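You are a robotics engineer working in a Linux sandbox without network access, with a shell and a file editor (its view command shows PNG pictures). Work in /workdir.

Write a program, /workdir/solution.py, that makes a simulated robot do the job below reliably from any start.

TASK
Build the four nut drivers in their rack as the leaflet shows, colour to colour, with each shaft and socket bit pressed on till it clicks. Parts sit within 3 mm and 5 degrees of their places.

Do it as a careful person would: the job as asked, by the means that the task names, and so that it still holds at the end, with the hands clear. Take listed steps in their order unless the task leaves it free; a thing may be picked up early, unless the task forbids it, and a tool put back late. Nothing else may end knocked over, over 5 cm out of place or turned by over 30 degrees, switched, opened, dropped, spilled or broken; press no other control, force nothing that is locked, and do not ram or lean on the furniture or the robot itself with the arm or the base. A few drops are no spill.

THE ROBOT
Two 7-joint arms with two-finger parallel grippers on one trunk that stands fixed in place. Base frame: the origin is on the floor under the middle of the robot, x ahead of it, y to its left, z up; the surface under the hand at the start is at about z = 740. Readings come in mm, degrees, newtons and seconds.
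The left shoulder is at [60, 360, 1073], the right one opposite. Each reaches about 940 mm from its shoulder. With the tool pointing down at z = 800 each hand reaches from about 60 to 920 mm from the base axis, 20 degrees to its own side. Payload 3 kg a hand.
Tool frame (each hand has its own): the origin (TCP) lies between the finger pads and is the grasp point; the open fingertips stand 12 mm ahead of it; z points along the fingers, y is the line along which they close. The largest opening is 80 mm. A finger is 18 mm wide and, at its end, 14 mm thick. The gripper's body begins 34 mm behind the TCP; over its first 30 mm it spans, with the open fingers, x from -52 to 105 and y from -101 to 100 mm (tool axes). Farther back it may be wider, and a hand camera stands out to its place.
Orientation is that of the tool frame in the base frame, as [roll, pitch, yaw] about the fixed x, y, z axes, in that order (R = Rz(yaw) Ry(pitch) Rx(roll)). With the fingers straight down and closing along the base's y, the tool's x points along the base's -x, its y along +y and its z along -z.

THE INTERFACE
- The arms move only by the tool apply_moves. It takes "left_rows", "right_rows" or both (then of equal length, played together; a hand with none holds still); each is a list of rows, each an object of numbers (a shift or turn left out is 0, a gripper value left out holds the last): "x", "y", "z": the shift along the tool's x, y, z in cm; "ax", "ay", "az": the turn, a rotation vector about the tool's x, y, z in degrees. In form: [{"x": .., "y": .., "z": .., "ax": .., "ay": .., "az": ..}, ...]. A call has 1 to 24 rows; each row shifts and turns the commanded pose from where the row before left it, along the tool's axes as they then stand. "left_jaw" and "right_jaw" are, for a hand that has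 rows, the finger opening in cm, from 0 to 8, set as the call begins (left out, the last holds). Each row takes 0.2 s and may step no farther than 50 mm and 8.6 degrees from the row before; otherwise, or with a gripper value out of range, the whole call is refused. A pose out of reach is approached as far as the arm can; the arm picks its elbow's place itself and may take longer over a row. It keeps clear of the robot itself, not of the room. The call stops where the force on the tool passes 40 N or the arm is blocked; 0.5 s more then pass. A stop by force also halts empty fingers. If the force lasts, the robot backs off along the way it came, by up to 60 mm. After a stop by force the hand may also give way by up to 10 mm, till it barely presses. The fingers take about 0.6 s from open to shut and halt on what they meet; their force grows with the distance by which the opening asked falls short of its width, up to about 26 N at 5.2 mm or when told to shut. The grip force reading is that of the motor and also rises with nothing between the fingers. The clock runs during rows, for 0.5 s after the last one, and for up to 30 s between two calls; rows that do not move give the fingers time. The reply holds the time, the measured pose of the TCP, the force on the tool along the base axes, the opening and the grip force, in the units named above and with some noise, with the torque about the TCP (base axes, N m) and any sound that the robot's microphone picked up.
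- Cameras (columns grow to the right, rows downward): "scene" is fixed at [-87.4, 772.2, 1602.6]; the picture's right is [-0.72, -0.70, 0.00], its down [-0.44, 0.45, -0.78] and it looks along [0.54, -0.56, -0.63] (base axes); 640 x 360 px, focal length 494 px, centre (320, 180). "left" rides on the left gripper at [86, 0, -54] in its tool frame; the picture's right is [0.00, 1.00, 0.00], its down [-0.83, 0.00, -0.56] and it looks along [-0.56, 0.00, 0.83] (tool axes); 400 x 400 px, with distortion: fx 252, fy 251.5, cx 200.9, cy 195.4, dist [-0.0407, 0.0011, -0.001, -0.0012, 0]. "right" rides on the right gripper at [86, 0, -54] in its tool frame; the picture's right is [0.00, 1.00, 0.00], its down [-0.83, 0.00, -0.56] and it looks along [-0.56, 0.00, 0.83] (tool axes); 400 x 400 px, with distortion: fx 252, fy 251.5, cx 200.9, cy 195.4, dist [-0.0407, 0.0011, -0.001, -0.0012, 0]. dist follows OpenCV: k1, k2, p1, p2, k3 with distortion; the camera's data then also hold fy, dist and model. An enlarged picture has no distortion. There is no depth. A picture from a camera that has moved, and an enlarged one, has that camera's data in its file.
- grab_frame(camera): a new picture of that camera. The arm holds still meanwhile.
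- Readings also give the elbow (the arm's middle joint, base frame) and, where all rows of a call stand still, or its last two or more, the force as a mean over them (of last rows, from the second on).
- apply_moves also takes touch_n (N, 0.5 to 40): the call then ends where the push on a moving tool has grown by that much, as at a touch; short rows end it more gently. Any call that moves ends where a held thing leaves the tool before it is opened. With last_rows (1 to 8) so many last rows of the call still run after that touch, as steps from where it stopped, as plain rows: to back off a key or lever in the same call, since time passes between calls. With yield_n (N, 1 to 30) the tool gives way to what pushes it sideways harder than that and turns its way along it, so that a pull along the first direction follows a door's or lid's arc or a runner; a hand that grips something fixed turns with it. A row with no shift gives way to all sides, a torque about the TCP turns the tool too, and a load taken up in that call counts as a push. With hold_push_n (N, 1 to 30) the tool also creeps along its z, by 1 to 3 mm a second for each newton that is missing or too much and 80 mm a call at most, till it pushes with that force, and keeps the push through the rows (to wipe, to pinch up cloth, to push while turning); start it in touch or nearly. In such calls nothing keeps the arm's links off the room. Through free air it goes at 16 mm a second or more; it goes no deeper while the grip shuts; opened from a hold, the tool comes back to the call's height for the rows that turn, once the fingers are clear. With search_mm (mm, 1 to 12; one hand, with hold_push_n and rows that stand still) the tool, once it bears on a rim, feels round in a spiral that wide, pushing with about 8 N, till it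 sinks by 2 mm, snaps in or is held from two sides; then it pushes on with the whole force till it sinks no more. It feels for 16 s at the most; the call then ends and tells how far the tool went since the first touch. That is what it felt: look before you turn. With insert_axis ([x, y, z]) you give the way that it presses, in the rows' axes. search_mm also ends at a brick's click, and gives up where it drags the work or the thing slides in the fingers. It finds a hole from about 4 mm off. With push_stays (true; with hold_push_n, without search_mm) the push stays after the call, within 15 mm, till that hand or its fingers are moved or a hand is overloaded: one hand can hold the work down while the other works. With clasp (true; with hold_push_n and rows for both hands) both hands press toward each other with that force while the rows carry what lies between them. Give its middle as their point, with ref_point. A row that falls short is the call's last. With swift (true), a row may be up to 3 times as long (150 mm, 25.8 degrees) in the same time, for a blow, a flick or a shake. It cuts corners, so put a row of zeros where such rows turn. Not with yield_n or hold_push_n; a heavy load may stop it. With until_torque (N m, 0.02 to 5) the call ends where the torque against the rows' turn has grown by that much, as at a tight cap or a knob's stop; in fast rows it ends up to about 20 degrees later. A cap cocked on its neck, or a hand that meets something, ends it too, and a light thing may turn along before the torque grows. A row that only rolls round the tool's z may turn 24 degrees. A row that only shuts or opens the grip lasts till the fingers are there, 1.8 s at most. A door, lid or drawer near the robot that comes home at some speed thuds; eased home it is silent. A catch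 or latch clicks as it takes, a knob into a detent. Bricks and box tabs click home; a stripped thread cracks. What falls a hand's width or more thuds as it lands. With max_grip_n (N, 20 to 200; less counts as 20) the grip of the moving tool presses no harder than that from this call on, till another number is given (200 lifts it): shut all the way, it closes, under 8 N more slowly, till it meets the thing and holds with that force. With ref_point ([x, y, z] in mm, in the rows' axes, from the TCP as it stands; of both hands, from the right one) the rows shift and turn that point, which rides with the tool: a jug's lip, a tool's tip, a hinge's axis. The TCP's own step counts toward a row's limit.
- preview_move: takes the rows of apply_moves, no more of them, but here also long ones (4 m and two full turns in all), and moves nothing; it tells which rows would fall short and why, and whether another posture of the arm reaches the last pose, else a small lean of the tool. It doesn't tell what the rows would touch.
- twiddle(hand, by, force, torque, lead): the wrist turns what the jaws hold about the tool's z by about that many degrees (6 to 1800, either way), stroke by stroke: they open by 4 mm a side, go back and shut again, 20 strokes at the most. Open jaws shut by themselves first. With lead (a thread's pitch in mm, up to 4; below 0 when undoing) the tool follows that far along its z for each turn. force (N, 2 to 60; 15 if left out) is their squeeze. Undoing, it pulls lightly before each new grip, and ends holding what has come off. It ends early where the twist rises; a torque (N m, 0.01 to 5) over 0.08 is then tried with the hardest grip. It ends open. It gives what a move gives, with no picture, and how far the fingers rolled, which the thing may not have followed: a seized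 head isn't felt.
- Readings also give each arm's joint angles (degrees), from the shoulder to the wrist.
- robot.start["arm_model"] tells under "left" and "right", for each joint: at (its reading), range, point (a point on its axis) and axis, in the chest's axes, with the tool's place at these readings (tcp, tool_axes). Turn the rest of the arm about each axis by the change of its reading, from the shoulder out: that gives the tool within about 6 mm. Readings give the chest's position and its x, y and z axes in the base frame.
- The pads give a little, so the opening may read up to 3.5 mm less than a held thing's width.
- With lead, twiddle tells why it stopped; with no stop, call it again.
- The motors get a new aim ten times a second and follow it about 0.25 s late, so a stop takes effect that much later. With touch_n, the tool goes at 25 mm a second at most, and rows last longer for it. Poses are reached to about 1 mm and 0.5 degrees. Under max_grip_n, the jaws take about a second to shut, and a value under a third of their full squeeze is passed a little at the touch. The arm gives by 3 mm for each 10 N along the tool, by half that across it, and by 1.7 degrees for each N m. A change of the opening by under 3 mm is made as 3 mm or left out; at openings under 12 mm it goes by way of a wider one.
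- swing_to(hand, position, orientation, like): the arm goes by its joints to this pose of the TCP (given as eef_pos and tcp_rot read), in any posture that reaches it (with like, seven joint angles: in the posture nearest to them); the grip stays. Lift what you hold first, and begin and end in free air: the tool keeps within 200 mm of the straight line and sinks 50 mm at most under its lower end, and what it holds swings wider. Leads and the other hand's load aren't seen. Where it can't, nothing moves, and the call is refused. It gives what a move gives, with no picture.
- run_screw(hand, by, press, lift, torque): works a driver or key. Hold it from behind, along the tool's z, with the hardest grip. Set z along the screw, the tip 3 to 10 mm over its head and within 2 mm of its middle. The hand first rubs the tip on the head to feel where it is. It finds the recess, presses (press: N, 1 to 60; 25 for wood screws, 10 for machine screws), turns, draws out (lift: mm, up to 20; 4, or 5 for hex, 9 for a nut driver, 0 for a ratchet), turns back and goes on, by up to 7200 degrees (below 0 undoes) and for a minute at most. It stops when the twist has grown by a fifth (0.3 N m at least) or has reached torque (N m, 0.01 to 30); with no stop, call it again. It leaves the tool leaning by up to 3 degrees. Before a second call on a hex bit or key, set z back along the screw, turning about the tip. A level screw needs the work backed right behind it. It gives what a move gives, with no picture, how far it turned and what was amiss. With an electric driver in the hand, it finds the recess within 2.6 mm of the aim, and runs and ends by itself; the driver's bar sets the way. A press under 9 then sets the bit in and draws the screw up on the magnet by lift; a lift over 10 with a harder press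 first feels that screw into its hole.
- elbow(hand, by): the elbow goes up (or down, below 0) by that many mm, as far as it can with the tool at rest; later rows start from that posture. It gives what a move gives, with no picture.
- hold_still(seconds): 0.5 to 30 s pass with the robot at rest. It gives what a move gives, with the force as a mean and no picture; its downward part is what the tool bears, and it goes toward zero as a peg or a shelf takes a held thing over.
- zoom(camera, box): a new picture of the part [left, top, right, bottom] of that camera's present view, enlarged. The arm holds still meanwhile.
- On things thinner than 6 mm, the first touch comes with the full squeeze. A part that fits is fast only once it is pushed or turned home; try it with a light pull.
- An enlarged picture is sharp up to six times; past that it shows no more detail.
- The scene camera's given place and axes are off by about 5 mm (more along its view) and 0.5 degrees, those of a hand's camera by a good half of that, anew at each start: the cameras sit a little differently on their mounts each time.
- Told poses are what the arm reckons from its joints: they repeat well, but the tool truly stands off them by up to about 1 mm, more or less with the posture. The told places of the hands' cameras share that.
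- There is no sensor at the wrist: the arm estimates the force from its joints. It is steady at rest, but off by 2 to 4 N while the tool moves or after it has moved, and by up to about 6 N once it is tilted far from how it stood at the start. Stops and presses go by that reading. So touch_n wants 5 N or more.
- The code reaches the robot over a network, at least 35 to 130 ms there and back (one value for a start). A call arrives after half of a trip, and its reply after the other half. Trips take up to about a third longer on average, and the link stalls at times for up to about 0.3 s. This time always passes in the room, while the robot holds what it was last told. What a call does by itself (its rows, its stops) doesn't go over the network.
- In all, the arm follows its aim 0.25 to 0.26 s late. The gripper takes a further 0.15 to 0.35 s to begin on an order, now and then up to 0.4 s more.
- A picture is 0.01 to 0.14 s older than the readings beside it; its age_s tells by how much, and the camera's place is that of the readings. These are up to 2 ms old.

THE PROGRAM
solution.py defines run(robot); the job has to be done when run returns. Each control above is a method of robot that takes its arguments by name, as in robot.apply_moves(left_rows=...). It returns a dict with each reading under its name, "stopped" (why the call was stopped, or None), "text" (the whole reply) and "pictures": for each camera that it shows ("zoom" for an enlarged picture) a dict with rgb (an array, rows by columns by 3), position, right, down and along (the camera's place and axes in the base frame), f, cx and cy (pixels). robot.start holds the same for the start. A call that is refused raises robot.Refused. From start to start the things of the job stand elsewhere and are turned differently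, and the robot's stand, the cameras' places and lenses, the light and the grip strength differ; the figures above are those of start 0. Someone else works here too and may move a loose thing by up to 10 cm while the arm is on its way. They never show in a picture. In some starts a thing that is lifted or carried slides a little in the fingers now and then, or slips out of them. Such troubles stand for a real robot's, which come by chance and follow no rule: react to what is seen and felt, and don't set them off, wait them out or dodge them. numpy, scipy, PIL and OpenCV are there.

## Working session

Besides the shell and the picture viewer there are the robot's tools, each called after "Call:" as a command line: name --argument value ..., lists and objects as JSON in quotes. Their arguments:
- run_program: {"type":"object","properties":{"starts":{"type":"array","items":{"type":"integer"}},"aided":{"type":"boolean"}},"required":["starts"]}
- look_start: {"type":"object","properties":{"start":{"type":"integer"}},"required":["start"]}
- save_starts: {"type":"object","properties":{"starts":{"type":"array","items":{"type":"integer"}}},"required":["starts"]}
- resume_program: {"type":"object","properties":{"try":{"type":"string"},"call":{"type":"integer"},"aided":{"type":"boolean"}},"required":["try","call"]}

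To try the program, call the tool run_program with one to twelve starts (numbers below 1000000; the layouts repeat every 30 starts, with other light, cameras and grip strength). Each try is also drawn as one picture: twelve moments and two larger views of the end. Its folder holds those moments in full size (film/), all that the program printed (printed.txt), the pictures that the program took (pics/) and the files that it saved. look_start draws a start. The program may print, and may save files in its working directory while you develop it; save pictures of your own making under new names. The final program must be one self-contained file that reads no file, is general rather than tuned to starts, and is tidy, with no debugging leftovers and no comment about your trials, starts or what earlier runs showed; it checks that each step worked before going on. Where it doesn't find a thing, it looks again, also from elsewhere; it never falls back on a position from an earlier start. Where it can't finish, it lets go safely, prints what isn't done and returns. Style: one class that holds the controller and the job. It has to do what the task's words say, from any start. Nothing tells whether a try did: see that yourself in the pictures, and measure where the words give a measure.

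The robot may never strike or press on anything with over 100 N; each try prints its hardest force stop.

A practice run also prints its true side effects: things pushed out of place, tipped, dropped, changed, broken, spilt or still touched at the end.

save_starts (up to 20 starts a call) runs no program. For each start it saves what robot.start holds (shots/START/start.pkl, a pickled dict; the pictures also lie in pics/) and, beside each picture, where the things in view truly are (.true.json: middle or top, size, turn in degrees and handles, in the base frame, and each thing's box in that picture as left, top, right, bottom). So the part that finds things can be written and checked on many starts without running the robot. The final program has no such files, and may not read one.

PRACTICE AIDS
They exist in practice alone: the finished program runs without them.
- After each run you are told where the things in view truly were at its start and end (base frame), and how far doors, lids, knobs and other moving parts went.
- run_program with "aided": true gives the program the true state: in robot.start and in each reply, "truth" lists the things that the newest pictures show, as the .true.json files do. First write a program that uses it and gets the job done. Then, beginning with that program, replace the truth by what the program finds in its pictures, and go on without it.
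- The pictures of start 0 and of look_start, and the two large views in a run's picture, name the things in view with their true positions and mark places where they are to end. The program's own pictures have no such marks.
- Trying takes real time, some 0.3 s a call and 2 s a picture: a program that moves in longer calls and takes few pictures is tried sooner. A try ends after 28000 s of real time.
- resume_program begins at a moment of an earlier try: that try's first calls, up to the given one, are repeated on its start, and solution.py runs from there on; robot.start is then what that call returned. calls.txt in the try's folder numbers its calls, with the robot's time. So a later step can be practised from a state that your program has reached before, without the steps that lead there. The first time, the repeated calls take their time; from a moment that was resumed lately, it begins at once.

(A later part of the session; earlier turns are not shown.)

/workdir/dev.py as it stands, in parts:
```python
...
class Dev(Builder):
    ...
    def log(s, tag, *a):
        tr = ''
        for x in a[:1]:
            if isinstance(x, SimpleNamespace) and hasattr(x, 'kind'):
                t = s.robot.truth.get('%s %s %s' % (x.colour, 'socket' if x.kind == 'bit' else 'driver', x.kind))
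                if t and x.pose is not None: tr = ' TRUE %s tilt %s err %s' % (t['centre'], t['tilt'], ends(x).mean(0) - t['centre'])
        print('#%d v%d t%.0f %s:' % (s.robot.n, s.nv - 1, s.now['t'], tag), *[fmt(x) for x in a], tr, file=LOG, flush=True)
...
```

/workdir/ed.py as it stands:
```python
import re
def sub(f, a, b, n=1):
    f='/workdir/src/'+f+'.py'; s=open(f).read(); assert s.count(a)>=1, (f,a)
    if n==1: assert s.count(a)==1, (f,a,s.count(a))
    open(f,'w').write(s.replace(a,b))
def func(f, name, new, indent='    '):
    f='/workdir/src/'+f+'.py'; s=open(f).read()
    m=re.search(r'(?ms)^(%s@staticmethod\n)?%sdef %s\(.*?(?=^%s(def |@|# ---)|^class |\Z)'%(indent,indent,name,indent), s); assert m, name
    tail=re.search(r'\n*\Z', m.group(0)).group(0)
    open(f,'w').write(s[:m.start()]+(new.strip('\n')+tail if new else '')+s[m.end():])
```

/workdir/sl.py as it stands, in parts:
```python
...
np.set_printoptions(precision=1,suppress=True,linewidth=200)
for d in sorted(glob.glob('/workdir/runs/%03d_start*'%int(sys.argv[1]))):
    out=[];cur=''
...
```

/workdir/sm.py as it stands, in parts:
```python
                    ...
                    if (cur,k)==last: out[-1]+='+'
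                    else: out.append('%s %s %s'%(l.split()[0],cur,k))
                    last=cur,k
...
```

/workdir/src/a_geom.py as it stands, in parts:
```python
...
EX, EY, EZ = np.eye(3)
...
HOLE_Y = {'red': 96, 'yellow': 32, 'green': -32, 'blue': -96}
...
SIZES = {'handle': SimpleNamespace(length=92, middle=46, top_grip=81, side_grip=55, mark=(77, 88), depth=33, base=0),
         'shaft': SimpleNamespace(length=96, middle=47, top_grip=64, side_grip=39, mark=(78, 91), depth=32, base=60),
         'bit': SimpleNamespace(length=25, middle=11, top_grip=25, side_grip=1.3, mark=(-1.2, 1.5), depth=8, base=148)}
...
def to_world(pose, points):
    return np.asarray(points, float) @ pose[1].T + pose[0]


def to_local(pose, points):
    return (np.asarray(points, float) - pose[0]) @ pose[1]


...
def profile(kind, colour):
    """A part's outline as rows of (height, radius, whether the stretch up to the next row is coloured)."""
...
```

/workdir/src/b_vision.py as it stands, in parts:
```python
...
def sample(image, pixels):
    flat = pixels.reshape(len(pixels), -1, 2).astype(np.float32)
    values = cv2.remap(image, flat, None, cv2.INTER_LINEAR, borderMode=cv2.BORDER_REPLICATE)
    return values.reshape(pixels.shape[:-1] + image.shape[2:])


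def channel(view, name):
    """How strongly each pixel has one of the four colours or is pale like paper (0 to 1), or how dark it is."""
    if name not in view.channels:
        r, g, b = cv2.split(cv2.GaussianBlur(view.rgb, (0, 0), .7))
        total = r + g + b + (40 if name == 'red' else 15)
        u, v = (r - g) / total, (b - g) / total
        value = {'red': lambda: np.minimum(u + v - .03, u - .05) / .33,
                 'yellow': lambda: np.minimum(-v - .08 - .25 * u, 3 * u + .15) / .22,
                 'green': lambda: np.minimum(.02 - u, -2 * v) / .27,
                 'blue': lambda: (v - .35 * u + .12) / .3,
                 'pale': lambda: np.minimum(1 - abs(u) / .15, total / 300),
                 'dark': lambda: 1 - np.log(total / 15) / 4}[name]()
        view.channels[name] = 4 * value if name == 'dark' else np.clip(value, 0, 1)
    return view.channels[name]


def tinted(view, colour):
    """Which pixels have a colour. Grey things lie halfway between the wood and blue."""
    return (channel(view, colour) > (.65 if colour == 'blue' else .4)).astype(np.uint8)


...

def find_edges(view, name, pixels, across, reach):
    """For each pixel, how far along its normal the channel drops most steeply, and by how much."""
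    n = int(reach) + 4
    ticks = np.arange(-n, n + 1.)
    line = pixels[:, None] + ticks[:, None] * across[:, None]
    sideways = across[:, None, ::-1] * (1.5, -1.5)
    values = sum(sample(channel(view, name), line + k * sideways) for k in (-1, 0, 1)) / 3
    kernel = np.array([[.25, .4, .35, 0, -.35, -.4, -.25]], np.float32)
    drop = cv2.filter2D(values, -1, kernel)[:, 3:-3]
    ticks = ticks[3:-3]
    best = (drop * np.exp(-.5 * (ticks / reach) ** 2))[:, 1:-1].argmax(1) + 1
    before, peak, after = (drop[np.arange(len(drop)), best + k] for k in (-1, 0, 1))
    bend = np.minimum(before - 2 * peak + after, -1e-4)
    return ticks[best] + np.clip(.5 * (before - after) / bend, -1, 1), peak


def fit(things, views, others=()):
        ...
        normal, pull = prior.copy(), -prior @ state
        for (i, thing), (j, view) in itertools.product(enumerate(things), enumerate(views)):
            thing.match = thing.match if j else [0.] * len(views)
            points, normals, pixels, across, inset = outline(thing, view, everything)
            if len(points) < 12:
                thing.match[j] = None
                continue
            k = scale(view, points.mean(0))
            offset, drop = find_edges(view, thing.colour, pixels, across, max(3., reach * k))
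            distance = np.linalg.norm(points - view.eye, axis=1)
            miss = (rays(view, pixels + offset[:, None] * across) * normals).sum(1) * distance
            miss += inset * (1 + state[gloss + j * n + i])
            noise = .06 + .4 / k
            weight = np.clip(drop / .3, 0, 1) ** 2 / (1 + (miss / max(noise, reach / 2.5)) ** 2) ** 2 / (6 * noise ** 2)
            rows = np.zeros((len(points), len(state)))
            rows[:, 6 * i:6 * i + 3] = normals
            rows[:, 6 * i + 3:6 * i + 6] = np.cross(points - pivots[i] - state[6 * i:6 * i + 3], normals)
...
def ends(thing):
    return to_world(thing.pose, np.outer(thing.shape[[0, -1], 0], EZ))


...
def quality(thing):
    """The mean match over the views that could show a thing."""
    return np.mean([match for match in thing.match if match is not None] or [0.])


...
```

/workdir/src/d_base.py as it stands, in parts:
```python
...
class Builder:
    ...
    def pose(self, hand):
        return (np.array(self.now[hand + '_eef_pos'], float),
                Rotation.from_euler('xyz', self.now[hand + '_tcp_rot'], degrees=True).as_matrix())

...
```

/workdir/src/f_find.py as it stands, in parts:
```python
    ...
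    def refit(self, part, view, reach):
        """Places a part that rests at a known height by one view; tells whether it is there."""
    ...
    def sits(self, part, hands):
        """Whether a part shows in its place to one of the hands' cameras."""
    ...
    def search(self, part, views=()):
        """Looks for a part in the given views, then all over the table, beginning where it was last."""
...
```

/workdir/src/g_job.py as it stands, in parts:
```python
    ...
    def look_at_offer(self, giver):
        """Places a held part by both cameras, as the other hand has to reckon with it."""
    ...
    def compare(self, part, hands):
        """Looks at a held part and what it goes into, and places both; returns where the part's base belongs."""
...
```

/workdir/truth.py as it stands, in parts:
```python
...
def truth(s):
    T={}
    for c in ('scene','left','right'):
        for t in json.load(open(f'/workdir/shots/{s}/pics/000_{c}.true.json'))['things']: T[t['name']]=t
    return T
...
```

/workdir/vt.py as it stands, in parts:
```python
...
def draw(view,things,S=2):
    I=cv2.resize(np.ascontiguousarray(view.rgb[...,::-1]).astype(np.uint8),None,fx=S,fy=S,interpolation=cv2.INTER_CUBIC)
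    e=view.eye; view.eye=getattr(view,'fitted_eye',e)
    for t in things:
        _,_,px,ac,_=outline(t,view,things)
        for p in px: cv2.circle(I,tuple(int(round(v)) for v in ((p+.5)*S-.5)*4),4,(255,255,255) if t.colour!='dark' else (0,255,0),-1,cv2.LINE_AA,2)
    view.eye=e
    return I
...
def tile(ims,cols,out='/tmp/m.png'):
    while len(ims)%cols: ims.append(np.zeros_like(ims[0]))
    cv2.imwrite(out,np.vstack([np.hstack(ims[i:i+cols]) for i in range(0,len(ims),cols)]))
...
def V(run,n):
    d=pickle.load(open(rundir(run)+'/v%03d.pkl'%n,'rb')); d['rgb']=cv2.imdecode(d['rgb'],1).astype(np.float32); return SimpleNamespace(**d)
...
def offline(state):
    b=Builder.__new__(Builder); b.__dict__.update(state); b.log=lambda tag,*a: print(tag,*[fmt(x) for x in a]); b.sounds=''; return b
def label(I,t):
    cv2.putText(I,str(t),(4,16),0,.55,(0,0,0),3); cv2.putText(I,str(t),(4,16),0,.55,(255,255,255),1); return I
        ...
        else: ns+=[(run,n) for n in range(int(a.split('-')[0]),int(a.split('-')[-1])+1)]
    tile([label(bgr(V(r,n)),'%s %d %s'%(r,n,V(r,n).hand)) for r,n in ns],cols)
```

View /tmp/m.png

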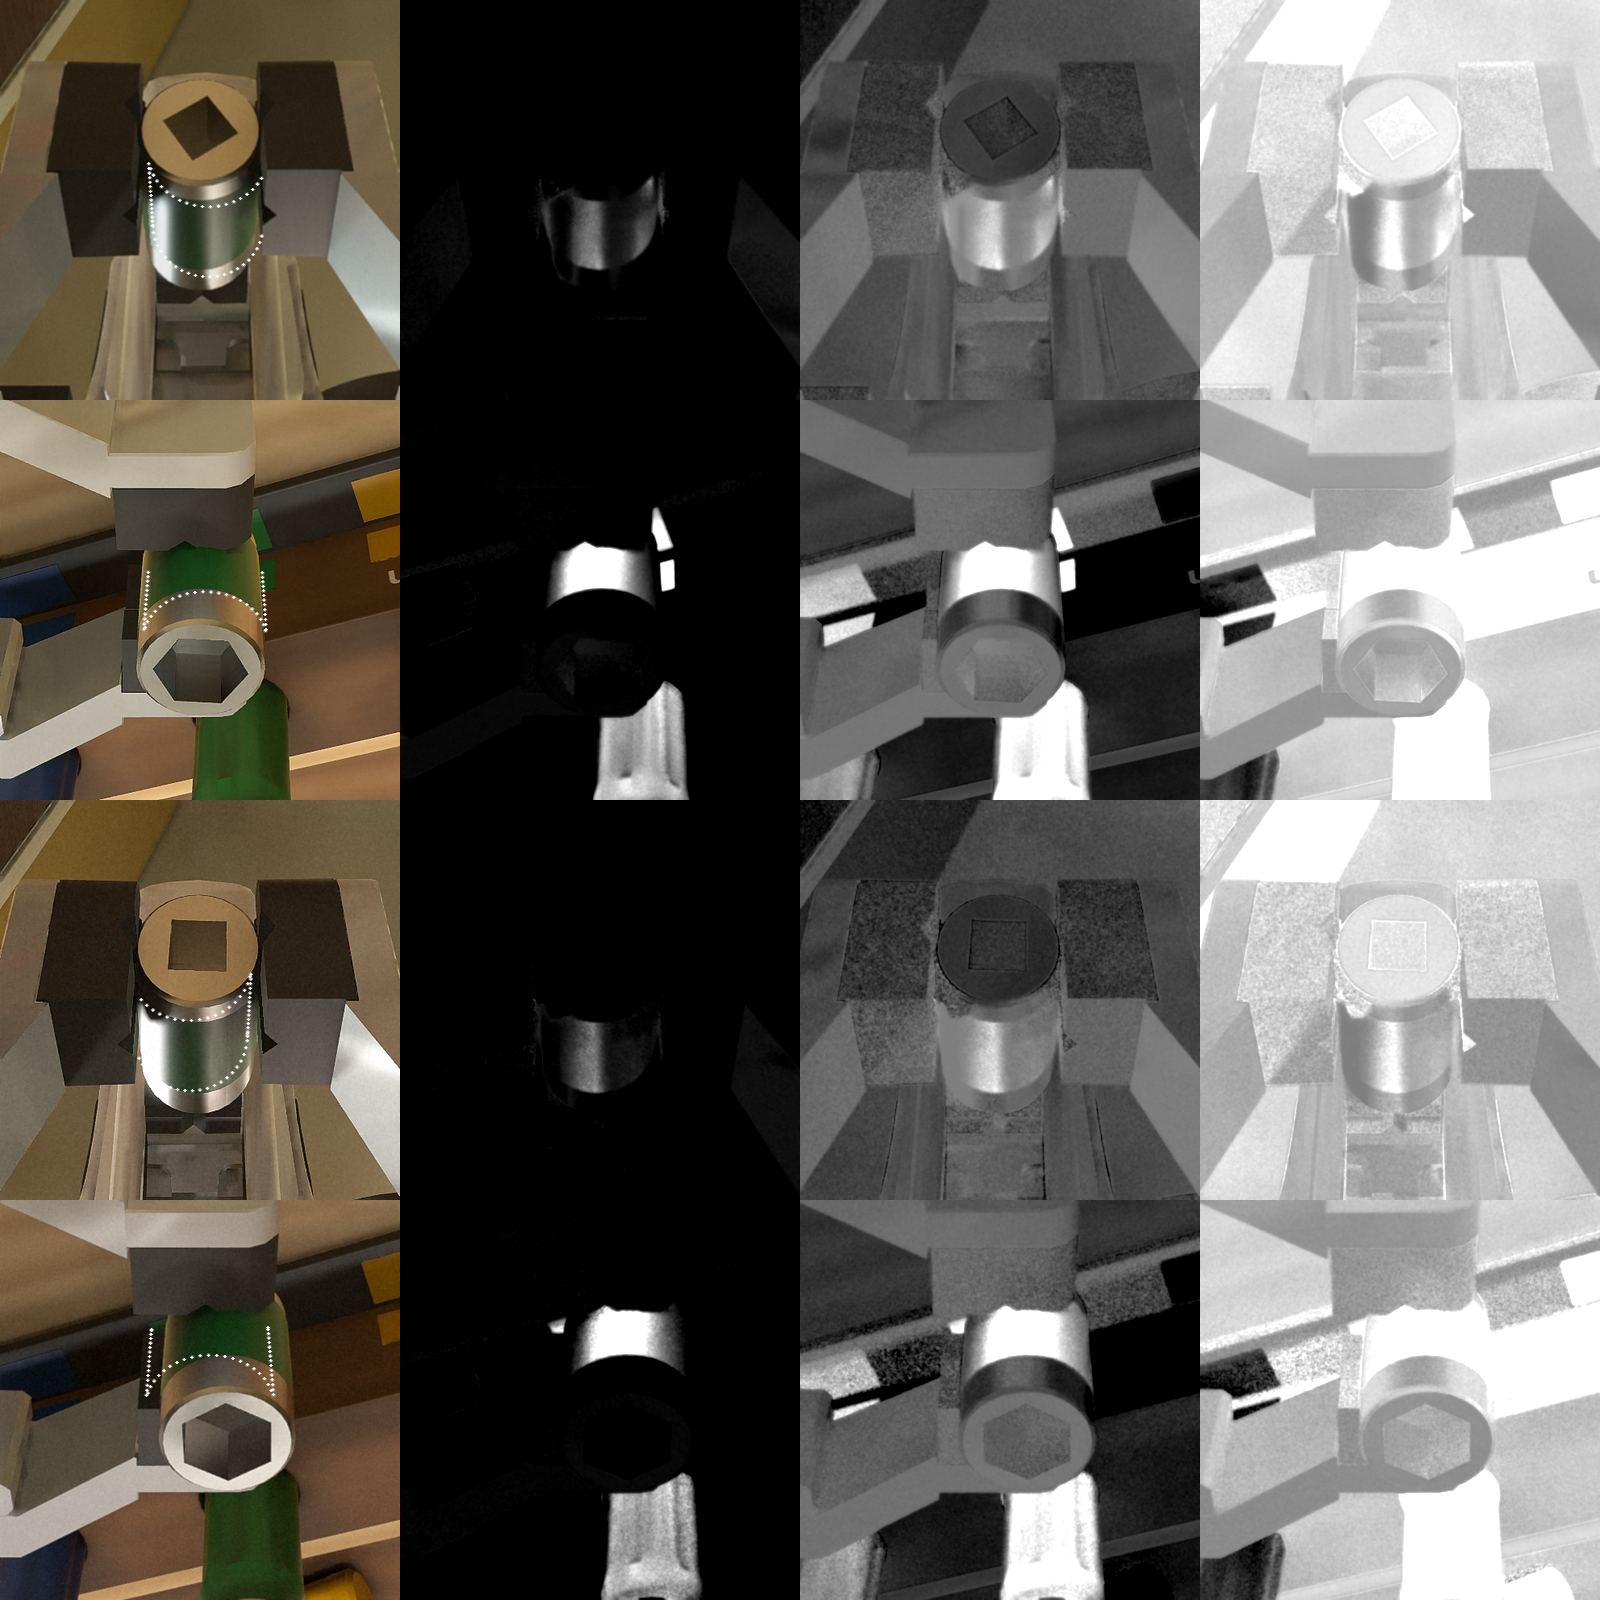

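```bash
cd /workdir && export OMP_NUM_THREADS=1 && cat > /tmp/a.py <<'E'
import sys; sys.argv[0]='vt.py'; exec(open('/workdir/vt.py').read().split("if __name__=='__main__'")[0])
v=V('26.26',91)
for k,t in v.truth.items(): print(k,{a:b for a,b in t.items() if a not in('name',)})
E
python /tmp/a.py | cut -c1-260; grep -c "" runs/02[3-6]*/log.txt; python sm.py 26.26 740 900 'sits|rack|SETB' | cut -c1-200
```

```text
red driver handle {'centre': [595.0, 126.0, 808.0], 'size': [26.0, 26.0, 92.0], 'yaw': 150.0, 'tilt': 0, 'foot_top_z': [762.0, 854.0]}
yellow driver handle {'centre': [550.0, 240.0, 762.0], 'size': [26.0, 26.0, 92.0], 'yaw': -90.0, 'tilt': 90, 'foot_top_z': [746.0, 777.0]}
green driver handle {'centre': [595.0, -3.0, 808.0], 'size': [26.0, 26.0, 92.0], 'yaw': 155.0, 'tilt': 0, 'foot_top_z': [762.0, 854.0]}
blue driver handle {'centre': [595.0, -66.0, 808.0], 'size': [26.0, 26.0, 92.0], 'yaw': -120.0, 'tilt': 0, 'foot_top_z': [762.0, 854.0]}
red driver shaft {'centre': [595.0, 126.0, 870.0], 'size': [12.0, 12.0, 96.0], 'yaw': -75.0, 'tilt': 0, 'foot_top_z': [822.0, 918.0]}
red socket bit {'centre': [517.0, 60.0, 761.0], 'size': [12.0, 12.0, 25.0], 'yaw': -67.0, 'tilt': 0, 'foot_top_z': [749.0, 774.0]}
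yellow driver shaft {'centre': [470.0, 91.0, 800.0], 'size': [12.0, 12.0, 96.0], 'yaw': -89.0, 'tilt': 0, 'foot_top_z': [752.0, 848.0]}
yellow socket bit {'centre': [412.0, 84.0, 747.0], 'size': [14.0, 14.0, 25.0], 'yaw': -68.0, 'tilt': 90, 'foot_top_z': [740.0, 754.0]}
green driver shaft {'centre': [595.0, -3.0, 870.0], 'size': [12.0, 12.0, 96.0], 'yaw': -6.0, 'tilt': 0, 'foot_top_z': [822.0, 918.0]}
green socket bit {'centre': [595.0, -3.0, 923.0], 'size': [16.0, 16.0, 25.0], 'yaw': 92.0, 'tilt': 0, 'foot_top_z': [910.0, 935.0]}
blue driver shaft {'centre': [595.0, -66.0, 870.0], 'size': [12.0, 12.0, 96.0], 'yaw': -75.0, 'tilt': 0, 'foot_top_z': [822.0, 918.0]}
blue socket bit {'centre': [498.0, -295.0, 749.0], 'size': [18.0, 18.0, 25.0], 'yaw': 2.0, 'tilt': 90, 'foot_top_z': [740.0, 758.0]}
driver rack {'centre': [595.0, 30.0, 772.0], 'size': [280.0, 84.0, 46.0], 'yaw': -90.0, 'tilt': 0, 'foot_top_z': [749.0, 795.0]}
driver board {'centre': [550.0, 30.0, 762.0], 'size': [630.0, 240.0, 44.0], 'yaw': -90.0, 'tilt': 0, 'foot_top_z': [740.0, 784.0]}
nut driver leaflet {'centre': [801.0, 65.0, 873.0], 'size': [420.0, 193.0, 265.0], 'yaw': -89.0, 'tilt': 0, 'foot_top_z': [740.0, 1005.0]}
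yellow t-shirt {'centre': [823.0, -421.0, 772.0], 'corners': [[723.0, -369.0, 743.0], [870.0, -539.0, 748.0], [922.0, -465.0, 742.0], [752.0, -321.0, 743.0]], 'top_z': 851.0, 'own_corners': [[744.0, -425.0, 741.0], [816.0, -417.0, 741.0], [872.0, -519.0, 741.0
new gear {'centre': [690.0, -700.0, 767.0], 'size': [44.0, 44.0, 55.0], 'yaw': -90.0, 'tilt': 0, 'foot_top_z': [740.0, 795.0]}
runs/023_start0/log.txt:194
runs/023_start26/log.txt:248
runs/023_start3/log.txt:227
runs/023_start7/log.txt:142
runs/024_start0/log.txt:0
runs/025_start0/log.txt:0
runs/026_start0/log.txt:203
runs/026_start11/log.txt:301
runs/026_start16/log.txt:279
runs/026_start26/log.txt:274
runs/026_start3/log.txt:227
runs/026_start7/log.txt:227
#786 v148 t1178 sits: <yellow bit [594.8 61.2 921.0] ax [-0.0 0.0 1.] m [0.9]> [0.5 -0.9 0.1] TRUE [596.0, 62.0, 923.0] tilt 0 err [-1.1 -0.7 -0.4]
#789 v149 t1185 rack: ([609.8 30.0 748.9] [0. 0. 0.]) [] 4.2
#791 v150 t1187 sits: <yellow handle [604.8 63.5 803.4] ax [-0. -0. 1.] m [0.4]> [-5.0 1.5 -4.5] TRUE [596.0, 62.0, 808.0] tilt 0 err [8.8 1.5 -4.5]
#792 v151 t1187 sits: <green handle [607. -3.5 805.4] ax [-0.0 0.0 1.] m [0.3]> [-2.6 -2.1 -2.5] TRUE [595.0, -3.0, 808.0] tilt 0 err [12. -0.5 -2.5]
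#793 v152 t1187 sits: <red handle [605.6 130.8 805.2] ax [0.0 -0. 1.] m [0.4]> [-4.6 4.9 -2.7] TRUE [595.0, 126.0, 808.0] tilt 0 err [10.6 4.8 -2.7]
#794 v153 t1187 sits: <blue handle [604.6 -69.7 804.4] ax [0. 0.0 1.] m [0.3]> [-5.2 -4.1 -3.5] TRUE [595.0, -67.0, 808.0] tilt 0 err [9.6 -2.7 -3.5]
#795 v154 t1187 sits: <yellow shaft [605.6 63.7 863.2] ax [-0. -0.0 1.] m [0.7]> [-4.0 2.0 -5.7] TRUE [596.0, 62.0, 870.0] tilt 0 err [9.6 1.7 -5.7]
#796 v155 t1187 sits: <green shaft [605.4 -3.3 862.8] ax [-0.0 0. 1.] m [0.8]> [-4.1 -1.5 -6.1] TRUE [595.0, -3.0, 870.0] tilt 0 err [10.4 -0.3 -6.1]
#797 v156 t1187 sits: <red shaft [612.5 121.1 870.] ax [-0. 0. 1.] m [0.1]> [2.7 -4.9 1.0] TRUE [595.0, 126.0, 870.0] tilt 0 err [17.5 -4.8 1.]
#798 v157 t1187 sits: <blue shaft [604.9 -70.0 863.5] ax [-0. 0. 1.] m [0.6]> [-4.6 -4.2 -5.4] TRUE [595.0, -67.0, 870.0] tilt 0 err [9.9 -3.0 -5.4]
#799 v158 t1187 sits: <yellow bit [605.1 63.5 915.2] ax [0.0 0. 1.] m [0.9]> [-5.2 1.4 -5.6] TRUE [596.0, 62.0, 923.0] tilt 0 err [9.1 1.5 -6.2]
#800 v159 t1187 sits: <green bit [604.0 -3.1 915.1] ax [0.0 -0.0 1.] m [0.9]> [-6.4 -1.1 -5.7] TRUE [595.0, -3.0, 923.0] tilt 0 err [9.1 -0.1 -6.3]
#801 v160 t1187 sits: <blue bit [602.7 -68.9 915.8] ax [0.0 -0.0 1.] m [0.9]> [-7.7 -2.8 -5.1] TRUE [595.0, -67.0, 923.0] tilt 0 err [7.8 -1.9 -5.6]
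#803 v161 t1190 sits: <red shaft [607.1 123.7 863.2] ax [-0. -0. 1.] m [0.1]> [-2.6 -2.2 -5.7] TRUE [595.0, 126.0, 870.0] tilt 0 err [12.1 -2.2 -5.7]
```

```bash
cd /workdir && export OMP_NUM_THREADS=1 && cp -r src old/src_026 && cat > rp.py <<'E'
"""Replay of recorded vision calls: python rp.py RUNS TAGS [-v]"""
import sys; ARGS=sys.argv[1:]; sys.argv[0]='vt.py'; exec(open('/workdir/vt.py').read().split("if __name__=='__main__'")[0])
import re, collections, os
def tname(c,k): return '%s %s %s'%(c,'socket' if k=='bit' else 'driver',k)
def cases(runs,tags):
    for r in runs:
        for d in sorted(glob.glob('/workdir/runs/%03d_start*'%int(r))):
            key='%d.%s'%(int(r),d.split('start')[-1])
            for l in open(d+'/log.txt'):
                m=re.match(r'#(\d+) v(\d+) t(\d+) (\w+): <(\w+) (\w+) (\w*) .*?m \[(.*?)\]',l)
                if m and m.group(4) in tags: yield key,int(m.group(2)),m.group(4),m.group(5),m.group(6),m.group(7),len(m.group(8).split(','))
def replay(key,n,tag,colour,kind,state,nv):
    views=[V(key,k) for k in range(n-nv+1,n+1)]; b=offline(views[0].world); rec=[]
    for p in b.parts.values(): p.shape=profile(p.kind,p.colour)
    b.log=lambda t,*a: rec.append((t,copy.deepcopy(a))); q=list(views); b.close_up=lambda *a: q.pop(0); part=b.parts[kind,colour]
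    b.review=lambda: None
    ok=True
    try:
        if tag=='refit':
            if part.pose is None: return None
            ok=b.refit(part,views[0],12)
        if tag=='offered': b.look_at_offer(views[0].hand)
        if tag=='compare': b.compare(part,[v.hand for v in views])
        if tag=='sits': ok=b.sits(part,[views[0].hand])
    except Setback: ok=False
    a=[x for t,x in rec if t==tag][-1]; thing=a[0]; t=views[-1].truth.get(tname(colour,kind))
    err=ends(thing).mean(0)-t['centre']; terr=None
    if tag=='compare':
        tg=a[1]; tt=views[-1].truth[tname(colour,'handle' if kind=='shaft' else 'shaft')]['centre'] if kind!='handle' else np.array(views[-1].truth['driver rack']['centre'])+(0,HOLE_Y[colour],0)
        terr=(to_world(tg.pose,tg.pivot if kind=='handle' else EZ*(46 if kind=='shaft' else 108))-tt)
    return SimpleNamespace(key=key,n=n,tag=tag,colour=colour,kind=kind,ok=ok,thing=thing,err=err,terr=terr,args=a,views=views)
def summary(res,verbose=False):
    g=collections.defaultdict(list)
    for r in res: g[r.tag,r.kind,r.colour].append(r)
    for k in sorted(g):
        R=g[k]; M=np.array([[m if m is not None else np.nan for m in (r.thing.match+[None])[:2]] for r in R])
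        e=np.array([np.linalg.norm((r.err-(r.terr if r.terr is not None else 0))[:2]) for r in R])
        s='%-8s %-6s %-6s n%3d fail %d  m mean %s min %s  exy med %.1f max %.1f'%(*k,len(R),sum(not r.ok for r in R),np.nanmean(M,0),np.nanmin(M,0),np.median(e),e.max())
        if k[0]=='compare': Q=[quality(r.args[1]) for r in R]; s+=' target %.2f min %.2f'%(np.mean(Q),min(Q))
        print(s)
if __name__=='__main__':
    res=[r for r in (replay(*c) for c in cases(ARGS[0].split(','),ARGS[1].split(','))) if r]
    summary(res)
    if '-v' in ARGS:
        for r in res:
            if not r.ok or quality(r.thing)<.5 or np.linalg.norm(r.err[:2])>4: print(r.key,r.n,r.tag,r.colour,r.kind,r.ok,np.array(r.thing.match,float),r.err)
E
time python rp.py 26 refit,offered,compare
```

```text
compare  bit    blue   n  8 fail 0  m mean [0.83 0.89] min [0.67 0.85]  exy med 0.7 max 1.1 target 0.82 min 0.78
compare  bit    green  n  3 fail 0  m mean [0.81 0.87] min [0.73 0.77]  exy med 0.8 max 1.6 target 0.73 min 0.69
compare  bit    red    n  7 fail 0  m mean [0.84 0.96] min [0.73 0.92]  exy med 0.6 max 1.1 target 0.78 min 0.76
compare  bit    yellow n  5 fail 0  m mean [0.74 0.78] min [0.71 0.69]  exy med 0.8 max 1.2 target 0.82 min 0.79
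compare  handle blue   n  6 fail 0  m mean [0.79 0.81] min [0.76 0.78]  exy med 0.5 max 1.2 target 0.74 min 0.69
compare  handle green  n  6 fail 0  m mean [0.64 0.85] min [0.5 0.8]  exy med 0.5 max 0.8 target 0.79 min 0.72
compare  handle red    n  6 fail 0  m mean [0.81 0.88] min [0.71 0.82]  exy med 0.5 max 1.2 target 0.76 min 0.70
compare  handle yellow n 14 fail 1  m mean [0.58 0.67] min [0.21 0.57]  exy med 0.6 max 4.9 target 0.71 min 0.23
compare  shaft  blue   n  6 fail 0  m mean [0.67 0.9 ] min [0.6  0.63]  exy med 1.1 max 2.1 target 0.81 min 0.79
compare  shaft  green  n  6 fail 0  m mean [0.58 0.81] min [0.47 0.65]  exy med 1.0 max 1.6 target 0.69 min 0.57
compare  shaft  red    n  6 fail 0  m mean [0.67 0.92] min [0.58 0.83]  exy med 0.8 max 2.0 target 0.77 min 0.71
compare  shaft  yellow n  5 fail 0  m mean [0.63 0.75] min [0.34 0.51]  exy med 0.7 max 1.2 target 0.80 min 0.78
offered  bit    blue   n  6 fail 0  m mean [0.44 0.84] min [0.23 0.62]  exy med 1.0 max 2.0
offered  bit    green  n  8 fail 3  m mean [0.29 0.51] min [0.   0.28]  exy med 1.0 max 2.8
offered  bit    red    n  6 fail 0  m mean [0.17 0.86] min [0.   0.79]  exy med 1.7 max 2.5
offered  bit    yellow n  4 fail 0  m mean [0.24 0.81] min [0.15 0.76]  exy med 1.0 max 1.6
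offered  handle blue   n  5 fail 0  m mean [0.83 0.89] min [0.8  0.86]  exy med 1.3 max 1.8
offered  handle green  n  6 fail 0  m mean [0.75 0.66] min [0.56 0.54]  exy med 1.2 max 1.8
offered  handle red    n  6 fail 0  m mean [0.72 0.78] min [0.64 0.72]  exy med 1.1 max 1.7
offered  handle yellow n  6 fail 0  m mean [0.45 0.75] min [0.14 0.42]  exy med 1.2 max 4.7
refit    bit    blue   n 16 fail 0  m mean [0.95  nan] min [0.91  nan]  exy med 1.1 max 3.3
refit    bit    green  n 10 fail 1  m mean [0.81  nan] min [ 0. nan]  exy med 1.3 max 211.7
refit    bit    red    n 10 fail 0  m mean [0.94  nan] min [0.91  nan]  exy med 1.2 max 3.0
refit    bit    yellow n 13 fail 0  m mean [0.9 nan] min [0.68  nan]  exy med 0.8 max 4.1
refit    handle blue   n  7 fail 0  m mean [0.88  nan] min [0.74  nan]  exy med 0.8 max 1.4
refit    handle green  n  9 fail 1  m mean [0.76  nan] min [0.43  nan]  exy med 1.7 max 20.3
refit    handle red    n  8 fail 0  m mean [0.87  nan] min [0.84  nan]  exy med 1.2 max 2.0
refit    handle yellow n 14 fail 1  m mean [0.79  nan] min [0.37  nan]  exy med 2.4 max 36.6
refit    shaft  blue   n  6 fail 0  m mean [0.92  nan] min [0.9 nan]  exy med 0.6 max 1.1
refit    shaft  green  n  6 fail 0  m mean [0.9 nan] min [0.82  nan]  exy med 1.9 max 2.7
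refit    shaft  red    n  6 fail 0  m mean [0.94  nan] min [0.9 nan]  exy med 0.7 max 3.0
refit    shaft  yellow n  5 fail 0  m mean [0.91  nan] min [0.81  nan]  exy med 1.4 max 3.6
real	0m21.181s
user	0m19.848s
sys	0m1.273s
```

```bash
cd /workdir && export OMP_NUM_THREADS=1 && cat > /tmp/e.py <<'E'
from ed import *
func('b_vision','find_edges','''
def find_edges(view, name, pixels, across, reach, step):
    """For each pixel, how far along its normal the channel drops most steeply, and by how much; step is the grain of the search."""
    n = int(reach / step) + 5
    ticks = np.arange(-n, n + 1.) * step
    line = pixels[:, None] + ticks[:, None] * across[:, None]
    sideways = across[:, None, ::-1] * (1.5, -1.5)
    values = sum(sample(channel(view, name), line + k * sideways) for k in (-1, 0, 1)) / 3
    kernel = np.array([[.25, .4, .35, 0, -.35, -.4, -.25]], np.float32)
    drop = cv2.filter2D(values, -1, kernel)[:, 3:-3]
    ticks = ticks[3:-3]
    best = (drop * np.exp(-.5 * (ticks / reach) ** 2))[:, 1:-1].argmax(1) + 1
    before, peak, after = (drop[np.arange(len(drop)), best + k] for k in (-1, 0, 1))
    bend = np.minimum(before - 2 * peak + after, -1e-4)
    return ticks[best] + step * np.clip(.5 * (before - after) / bend, -1, 1), peak
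''','')
sub('b_vision',"max(3., reach * k))","max(3., reach * k), max(1., k / 4) if thing.shape is not None else 1.)")
sub('b_vision',"np.minimum(.02 - u, -2 * v) / .27","np.minimum(.08 - u, .06 - 2 * v) / .3")
sub('b_vision',"(.65 if colour == 'blue' else .4)","{'blue': .65, 'green': .55}.get(colour, .4)")
sub('b_vision',"halfway between the wood and blue.","partway between the wood and blue or green.")
E
PYTHONPATH=. python /tmp/e.py; time python rp.py 26 refit,offered,compare
```

```text
compare  bit    blue   n  8 fail 0  m mean [0.83 0.89] min [0.67 0.85]  exy med 0.7 max 1.1 target 0.82 min 0.78
compare  bit    green  n  3 fail 0  m mean [0.92 0.87] min [0.9  0.81]  exy med 0.8 max 1.4 target 0.84 min 0.84
compare  bit    red    n  7 fail 0  m mean [0.84 0.96] min [0.72 0.92]  exy med 0.6 max 1.1 target 0.78 min 0.76
compare  bit    yellow n  5 fail 0  m mean [0.74 0.78] min [0.71 0.69]  exy med 0.8 max 1.2 target 0.82 min 0.79
compare  handle blue   n  6 fail 0  m mean [0.79 0.81] min [0.76 0.78]  exy med 0.6 max 1.2 target 0.74 min 0.69
compare  handle green  n  6 fail 0  m mean [0.79 0.88] min [0.76 0.86]  exy med 0.4 max 0.7 target 0.78 min 0.72
compare  handle red    n  6 fail 0  m mean [0.82 0.88] min [0.73 0.82]  exy med 0.5 max 1.2 target 0.76 min 0.69
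compare  handle yellow n 14 fail 1  m mean [0.59 0.67] min [0.22 0.56]  exy med 0.6 max 4.9 target 0.71 min 0.23
compare  shaft  blue   n  6 fail 0  m mean [0.67 0.9 ] min [0.6  0.63]  exy med 1.1 max 2.1 target 0.81 min 0.79
compare  shaft  green  n  6 fail 0  m mean [0.72 0.88] min [0.67 0.75]  exy med 0.8 max 1.5 target 0.82 min 0.78
compare  shaft  red    n  6 fail 0  m mean [0.67 0.92] min [0.58 0.83]  exy med 0.8 max 2.0 target 0.77 min 0.71
compare  shaft  yellow n  5 fail 0  m mean [0.63 0.75] min [0.34 0.51]  exy med 0.7 max 1.2 target 0.80 min 0.78
offered  bit    blue   n  6 fail 0  m mean [0.44 0.78] min [0.23 0.57]  exy med 0.9 max 1.9
offered  bit    green  n  8 fail 1  m mean [0.39 0.65] min [0.14 0.39]  exy med 0.9 max 2.9
offered  bit    red    n  6 fail 0  m mean [0.19 0.79] min [0.03 0.7 ]  exy med 1.6 max 3.2
offered  bit    yellow n  4 fail 0  m mean [0.19 0.76] min [0.02 0.73]  exy med 0.7 max 1.7
offered  handle blue   n  5 fail 0  m mean [0.82 0.88] min [0.79 0.85]  exy med 1.3 max 1.9
offered  handle green  n  6 fail 0  m mean [0.77 0.84] min [0.68 0.74]  exy med 1.2 max 1.8
offered  handle red    n  6 fail 0  m mean [0.71 0.78] min [0.63 0.71]  exy med 1.1 max 1.7
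offered  handle yellow n  6 fail 0  m mean [0.45 0.75] min [0.14 0.47]  exy med 1.2 max 5.0
refit    bit    blue   n 16 fail 0  m mean [0.93  nan] min [0.84  nan]  exy med 1.2 max 3.3
refit    bit    green  n 10 fail 1  m mean [0.83  nan] min [ 0. nan]  exy med 1.3 max 212.7
refit    bit    red    n 10 fail 0  m mean [0.92  nan] min [0.89  nan]  exy med 1.1 max 3.0
refit    bit    yellow n 13 fail 0  m mean [0.87  nan] min [0.67  nan]  exy med 0.8 max 4.1
refit    handle blue   n  7 fail 0  m mean [0.88  nan] min [0.75  nan]  exy med 0.8 max 1.4
refit    handle green  n  9 fail 1  m mean [0.81  nan] min [0.45  nan]  exy med 1.6 max 20.0
refit    handle red    n  8 fail 0  m mean [0.86  nan] min [0.82  nan]  exy med 1.2 max 2.0
refit    handle yellow n 14 fail 1  m mean [0.79  nan] min [0.36  nan]  exy med 2.4 max 36.6
refit    shaft  blue   n  6 fail 0  m mean [0.92  nan] min [0.9 nan]  exy med 0.6 max 1.1
refit    shaft  green  n  6 fail 0  m mean [0.94  nan] min [0.92  nan]  exy med 1.9 max 2.8
refit    shaft  red    n  6 fail 0  m mean [0.94  nan] min [0.9 nan]  exy med 0.7 max 3.0
refit    shaft  yellow n  5 fail 0  m mean [0.91  nan] min [0.81  nan]  exy med 1.4 max 3.6
real	0m20.347s
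user	0m19.647s
sys	0m0.812s
```

```bash
cd /workdir && export OMP_NUM_THREADS=1 && cat > /tmp/e.py <<'E'
from ed import *
import re
old=open('old/src_026/b_vision.py').read()
func('b_vision','find_edges',re.search(r'(?ms)^def find_edges.*?(?=^def )',old).group(0),'')
sub('b_vision',"max(3., reach * k), max(1., k / 4) if thing.shape is not None else 1.)","max(3., reach * k))")
E
PYTHONPATH=. python /tmp/e.py; cat > /tmp/a.py <<'E'
import sys; sys.argv=['x']; exec(open('/workdir/rp.py').read().split("if __name__=='__main__':\n    res")[0])
res=[r for r in (replay(*c) for c in cases(['26'],['offered']) if c[4]=='bit') if r]
res.sort(key=lambda r:r.thing.match[1]); ims=[]
for r in res[:3]+res[-3:]:
    for v in r.views: ims.append(label(draw(v,[r.thing],1),'%s %d %s'%(r.key,r.n,np.round(r.thing.match,2))))
tile(ims,4)
E
python /tmp/a.py
```

```text
(no output)
```

View /tmp/m.png

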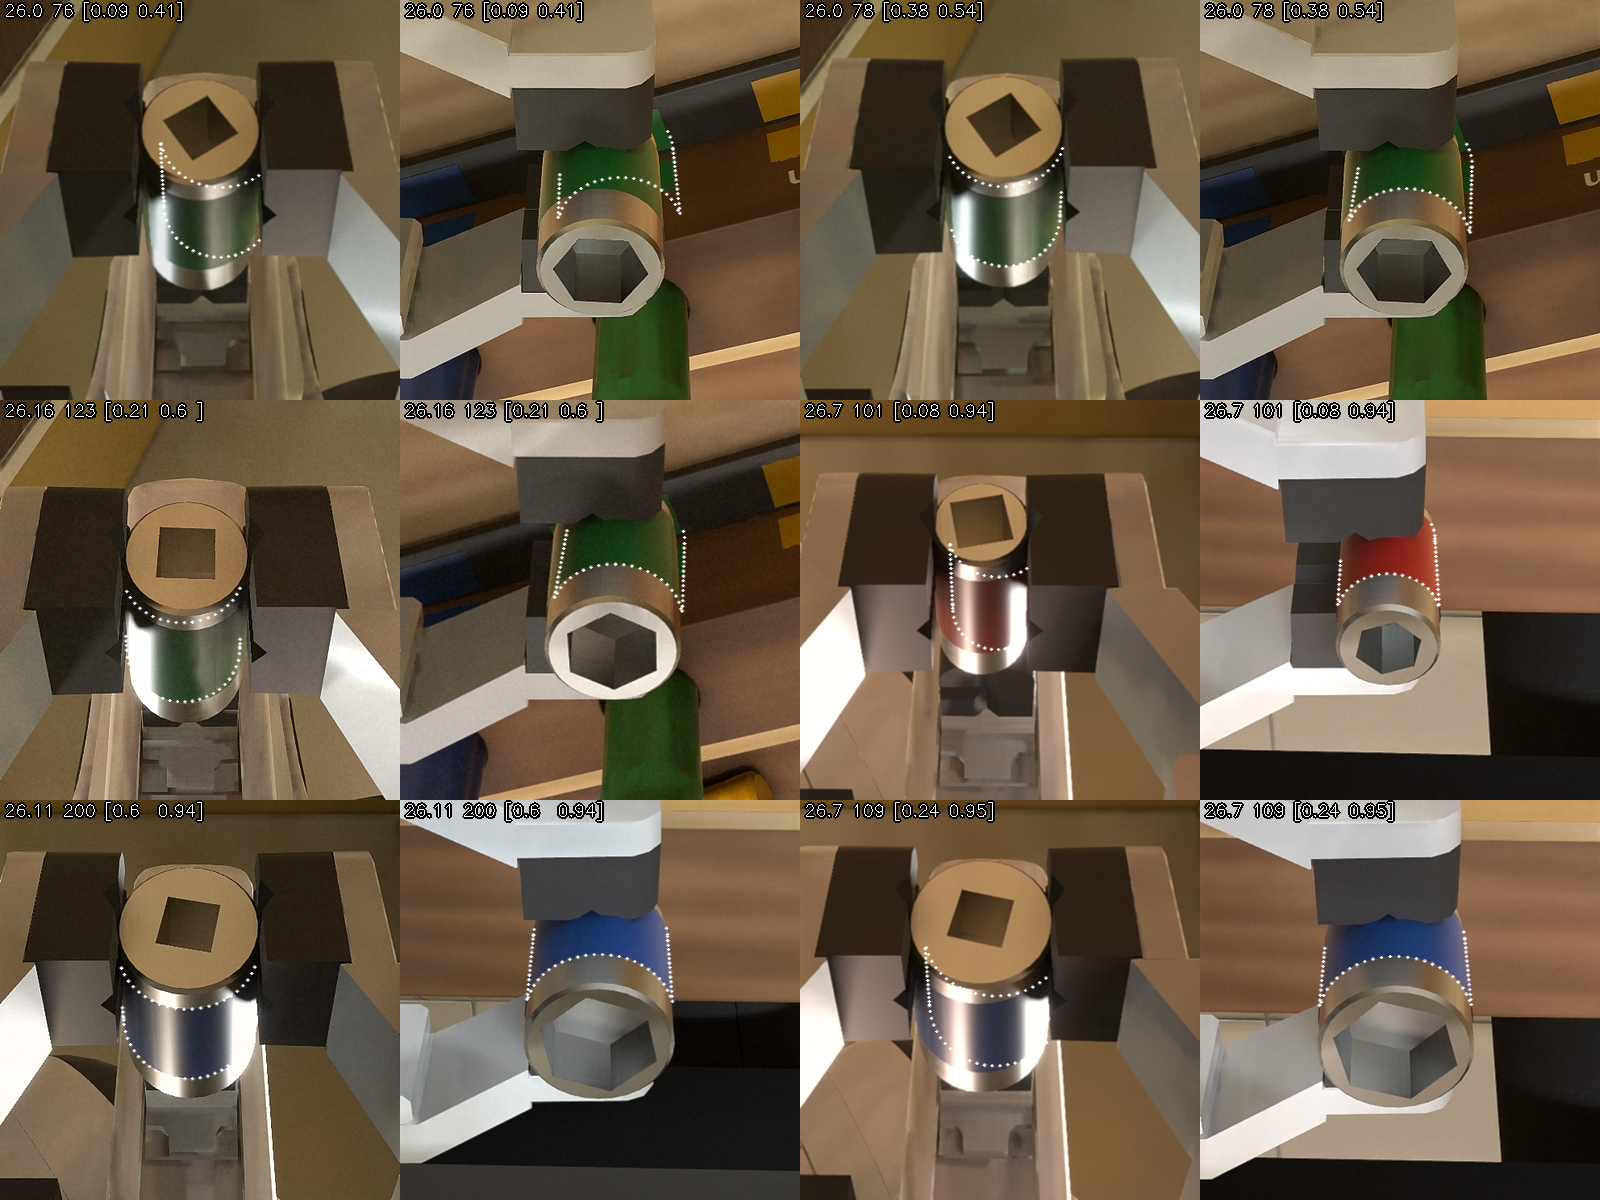

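```bash
cd /workdir && export OMP_NUM_THREADS=1 && cat > /tmp/a.py <<'E'
import sys; sys.argv=['x']; exec(open('/workdir/rp.py').read().split("if __name__=='__main__':\n    res")[0])
for c in cases(['23','26'],['offered','compare']):
    try: v=V(c[0],c[1]-c[6]+1); b=offline(v.world)
    except Exception as e: continue
    h=b.held[v.hand]; t=v.truth[tname(c[3],c[4])]
    p=b.pose(v.hand); d=to_local(p,t['centre'])-to_world(h.grip,EZ*SIZES[c[4]].length/2)
    if np.linalg.norm(d)>3 or (c[2]=='compare' and t['tilt']>3) or (c[2]=='offered' and t['tilt']>4): print(c[:5],d,t['tilt'])
E
python /tmp/a.py
```

```text
Traceback (most recent call last):
  File "/tmp/a.py", line 5, in <module>
    h=b.held[v.hand]; t=v.truth[tname(c[3],c[4])]
                        ^^^^^^^
AttributeError: 'types.SimpleNamespace' object has no attribute 'truth'
```

```bash
cd /workdir && export OMP_NUM_THREADS=1 && sed -i "s/\['23','26'\]/['26']/" /tmp/a.py && python /tmp/a.py
```

```text
('26.11', 51, 'compare', 'yellow', 'handle') [2.86 0.13 2.01] 1
('26.11', 68, 'offered', 'red', 'handle') [ 4.48  0.11 -0.1 ] 1
('26.11', 202, 'compare', 'blue', 'bit') [2.05 0.05 2.67] 1
('26.16', 34, 'offered', 'yellow', 'handle') [ 7.88  0.44 -3.17] 158
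('26.16', 36, 'compare', 'yellow', 'handle') [ 0.11  0.92 10.52] 179
('26.16', 38, 'compare', 'yellow', 'handle') [-1.24  0.69  8.67] 180
('26.16', 40, 'compare', 'yellow', 'handle') [-0.29  0.65  9.55] 179
('26.16', 42, 'compare', 'yellow', 'handle') [-0.48  1.21  8.34] 180
('26.16', 44, 'compare', 'yellow', 'handle') [-0.46  1.45  8.89] 180
('26.16', 46, 'compare', 'yellow', 'handle') [-1.52  0.78  8.9 ] 179
('26.16', 75, 'compare', 'yellow', 'handle') [ 0.    0.42 17.38] 180
('26.16', 77, 'compare', 'yellow', 'handle') [ 0.29  1.38 20.05] 180
('26.16', 79, 'compare', 'yellow', 'handle') [-1.59 -0.47 20.85] 179
('26.16', 137, 'offered', 'blue', 'bit') [-2.18  0.2   0.91] 22
('26.26', 81, 'offered', 'green', 'bit') [0.6  0.62 0.44] 93
('26.26', 131, 'offered', 'yellow', 'handle') [ 1.32 -0.09  0.12] 12
('26.3', 50, 'compare', 'yellow', 'shaft') [ 1.09 -0.46  7.78] 2
('26.3', 101, 'compare', 'red', 'bit') [-2.37  0.35  2.98] 1
('26.3', 103, 'compare', 'red', 'bit') [ 0.57 -0.2  -3.15] 2
('26.7', 34, 'compare', 'green', 'handle') [ 2.89  0.01 -1.8 ] 0
('26.7', 54, 'compare', 'yellow', 'shaft') [ 1.56 -0.02 18.57] 0
('26.7', 70, 'offered', 'yellow', 'bit') [ 0.37 -0.04 -0.49] 12
('26.7', 103, 'compare', 'red', 'bit') [-2.58  0.01  1.65] 1
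('26.7', 111, 'compare', 'blue', 'bit') [-2.66  0.04  2.14] 1
```

```bash
cd /workdir && export OMP_NUM_THREADS=1 && python vt.py 26.26 4 80-81 26.7 53-54 26.16 136-137 26.3 49-50; grep -E " v(54|55|56) " runs/026_start7/log.txt | cut -c1-260;  grep -E " v(50|51) " runs/026_start3/log.txt | cut -c1-260; grep -E " v(81) " runs/026_start26/log.txt | cut -c1-260
```

```text
#279 v54 t426 compare: <yellow shaft held [544.23  61.01 905.73] ax [0. 0. 1.] m [0.34, 0.51]> <yellow handle  [545.24  61.34 808.11] ax [-0.01  0.01  1.  ] m [0.77, 0.8]> [[ 0.1   0.12 -0.04] [ 0.    0.47 -0.33]]  TRUE [544.0, 62.0, 893.0] tilt 0 err [ 0.23 -
#279 v54 t426 grip: [ 0.71 -0.6  68.88] [ 0.14  0.   64.03] [ 0. -0. -1.] [0.2  0.59 0.12] 
#282 v54 t432 touch 15.1: left [546.90 61.30 906.10] [-179.80 0.10 134.80] F [0.20 -0.40 -2.00] w 10.40 J [ 23  17   8 123  -3  40 -11]  stopped in row 10 (left hand): the force on the tool changed by as muc 
#283 v54 t433 press 13.7: left [547.90 60.30 904.70] [179.90 0.40 135.40] F [-2.40 0.50 24.00] w 10.40 J [ 24  17   8 122  -4  40 -10] snap  
#284 v54 t434 eased 13.9: left [547.00 60.60 904.90] [179.80 0.30 135.40] F [2.00 -0.90 7.80] w 10.40 J [ 24  17   8 123  -4  40 -10] snap  
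#288 v55 t438 sits: <yellow shaft  [544.49  61.5  868.12] ax [ 0. -0.  1.] m [0.86]> [-0.5   0.76 -0.87]  TRUE [545.0, 62.0, 870.0] tilt 0 err [-0.51 -0.5  -0.88]
#288 v55 t438 plan: <green shaft loose [419.53 238.06 799.  ] ax [0. 0. 1.] m []> right True 1.04 ([419.53 238.06 816.  ] [180.   0.  60.]) 23.80 64 [ 0.  0. 64.]  TRUE [420.0, 240.0, 800.0] tilt 0 err [-0.47 -1.94  0.  ]
#295 v56 t448 refit: <green shaft loose [421.58 238.5  798.95] ax [0. 0. 1.] m [0.91]> ([419.53 238.06 752.  ] [0.  0.  0.3])  TRUE [420.0, 240.0, 800.0] tilt 0 err [ 1.58 -1.5  -0.05]
#298 v56 t454 grip: right [421.20 238.80 815.40] [179.80 0.20 59.90] F [-2.00 0.30 0.40] w 11.10 J [  45   47   16   89  -17   46 -172] snap  
#305 v56 t468 observer: ([507.9 137.  942.1] [179.8  35.8 104.8]) 0 
#246 v50 t397 compare: <yellow shaft held [544.72 -39.95 902.91] ax [-0.01 -0.    1.  ] m [0.79, 0.85]> <yellow handle  [544.24 -38.02 807.81] ax [0.   0.01 1.  ] m [0.79, 0.78]> [[ 0.24 -0.29  0.14] [-0.    0.79 -0.15]]  TRUE [545.0, -40.0, 904.0] tilt 2 err 
#246 v50 t397 grip: [ 1.47 -0.19 72.09] [ 0.43  0.   64.22] [ 0. -0. -1.] [-1.21  0.71 -0.18] 
#253 v50 t408 touch 1.2: right [546.80 -36.20 895.10] [179.80 -0.40 -134.80] F [-0.10 -0.70 2.70] w 10.60 J [ 22  20  11 119  -6  41  -8]  stopped in row 17 (right hand): the force on the tool changed by as mu 
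#254 v50 t409 press -3.0: right [547.30 -35.50 890.90] [180.00 0.00 -134.80] F [-0.20 0.20 16.80] w 10.80 J [ 23  21  11 120  -6  40  -7] snap  
#255 v50 t410 eased -2.8: right [546.40 -36.00 891.10] [-179.80 0.30 -134.90] F [1.20 0.10 11.90] w 10.80 J [ 22  21  11 120  -6  39  -7] snap  
#259 v51 t414 sits: <yellow shaft  [545.18 -38.89 868.04] ax [0.01 0.   1.  ] m [0.78]> [-0.8  -0.38 -0.94]  TRUE [546.0, -38.0, 870.0] tilt 0 err [-0.81 -0.89 -0.96]
#259 v51 t414 plan: <green shaft loose [419.65 140.42 799.  ] ax [ 0. -0.  1.] m []> right True 1.55 ([419.65 140.42 816.  ] [180.   0.  60.]) 23.80 64 [ 0.  0. 64.]  TRUE [420.0, 140.0, 800.0] tilt 0 err [-0.35  0.42  0.  ]
#432 v81 t659 offered: <green bit held [468.85 -76.89 939.55] ax [ 0.01  1.   -0.08] m [0.85, 0.83]> [-1.33  0.82  0.01] [ 0.04 -0.    1.  ] [[ 0.33  0.06 -0.09] [-0.24 -0.91  0.7 ]]  TRUE [469.0, -75.0, 938.0] tilt 93 err [-0.14 -0.39  1.43]
#436 v81 t664 grip: left [469.70 -62.20 938.00] [-85.50 -0.30 180.00] F [-3.50 -2.10 0.70] w 14.50 J [  6  27  24 131 113  75 -73] snap  
#447 v81 t683 observer: ([ 545.8 -180.  1018.5] [-179.9   35.7 -104.8]) 0 
```

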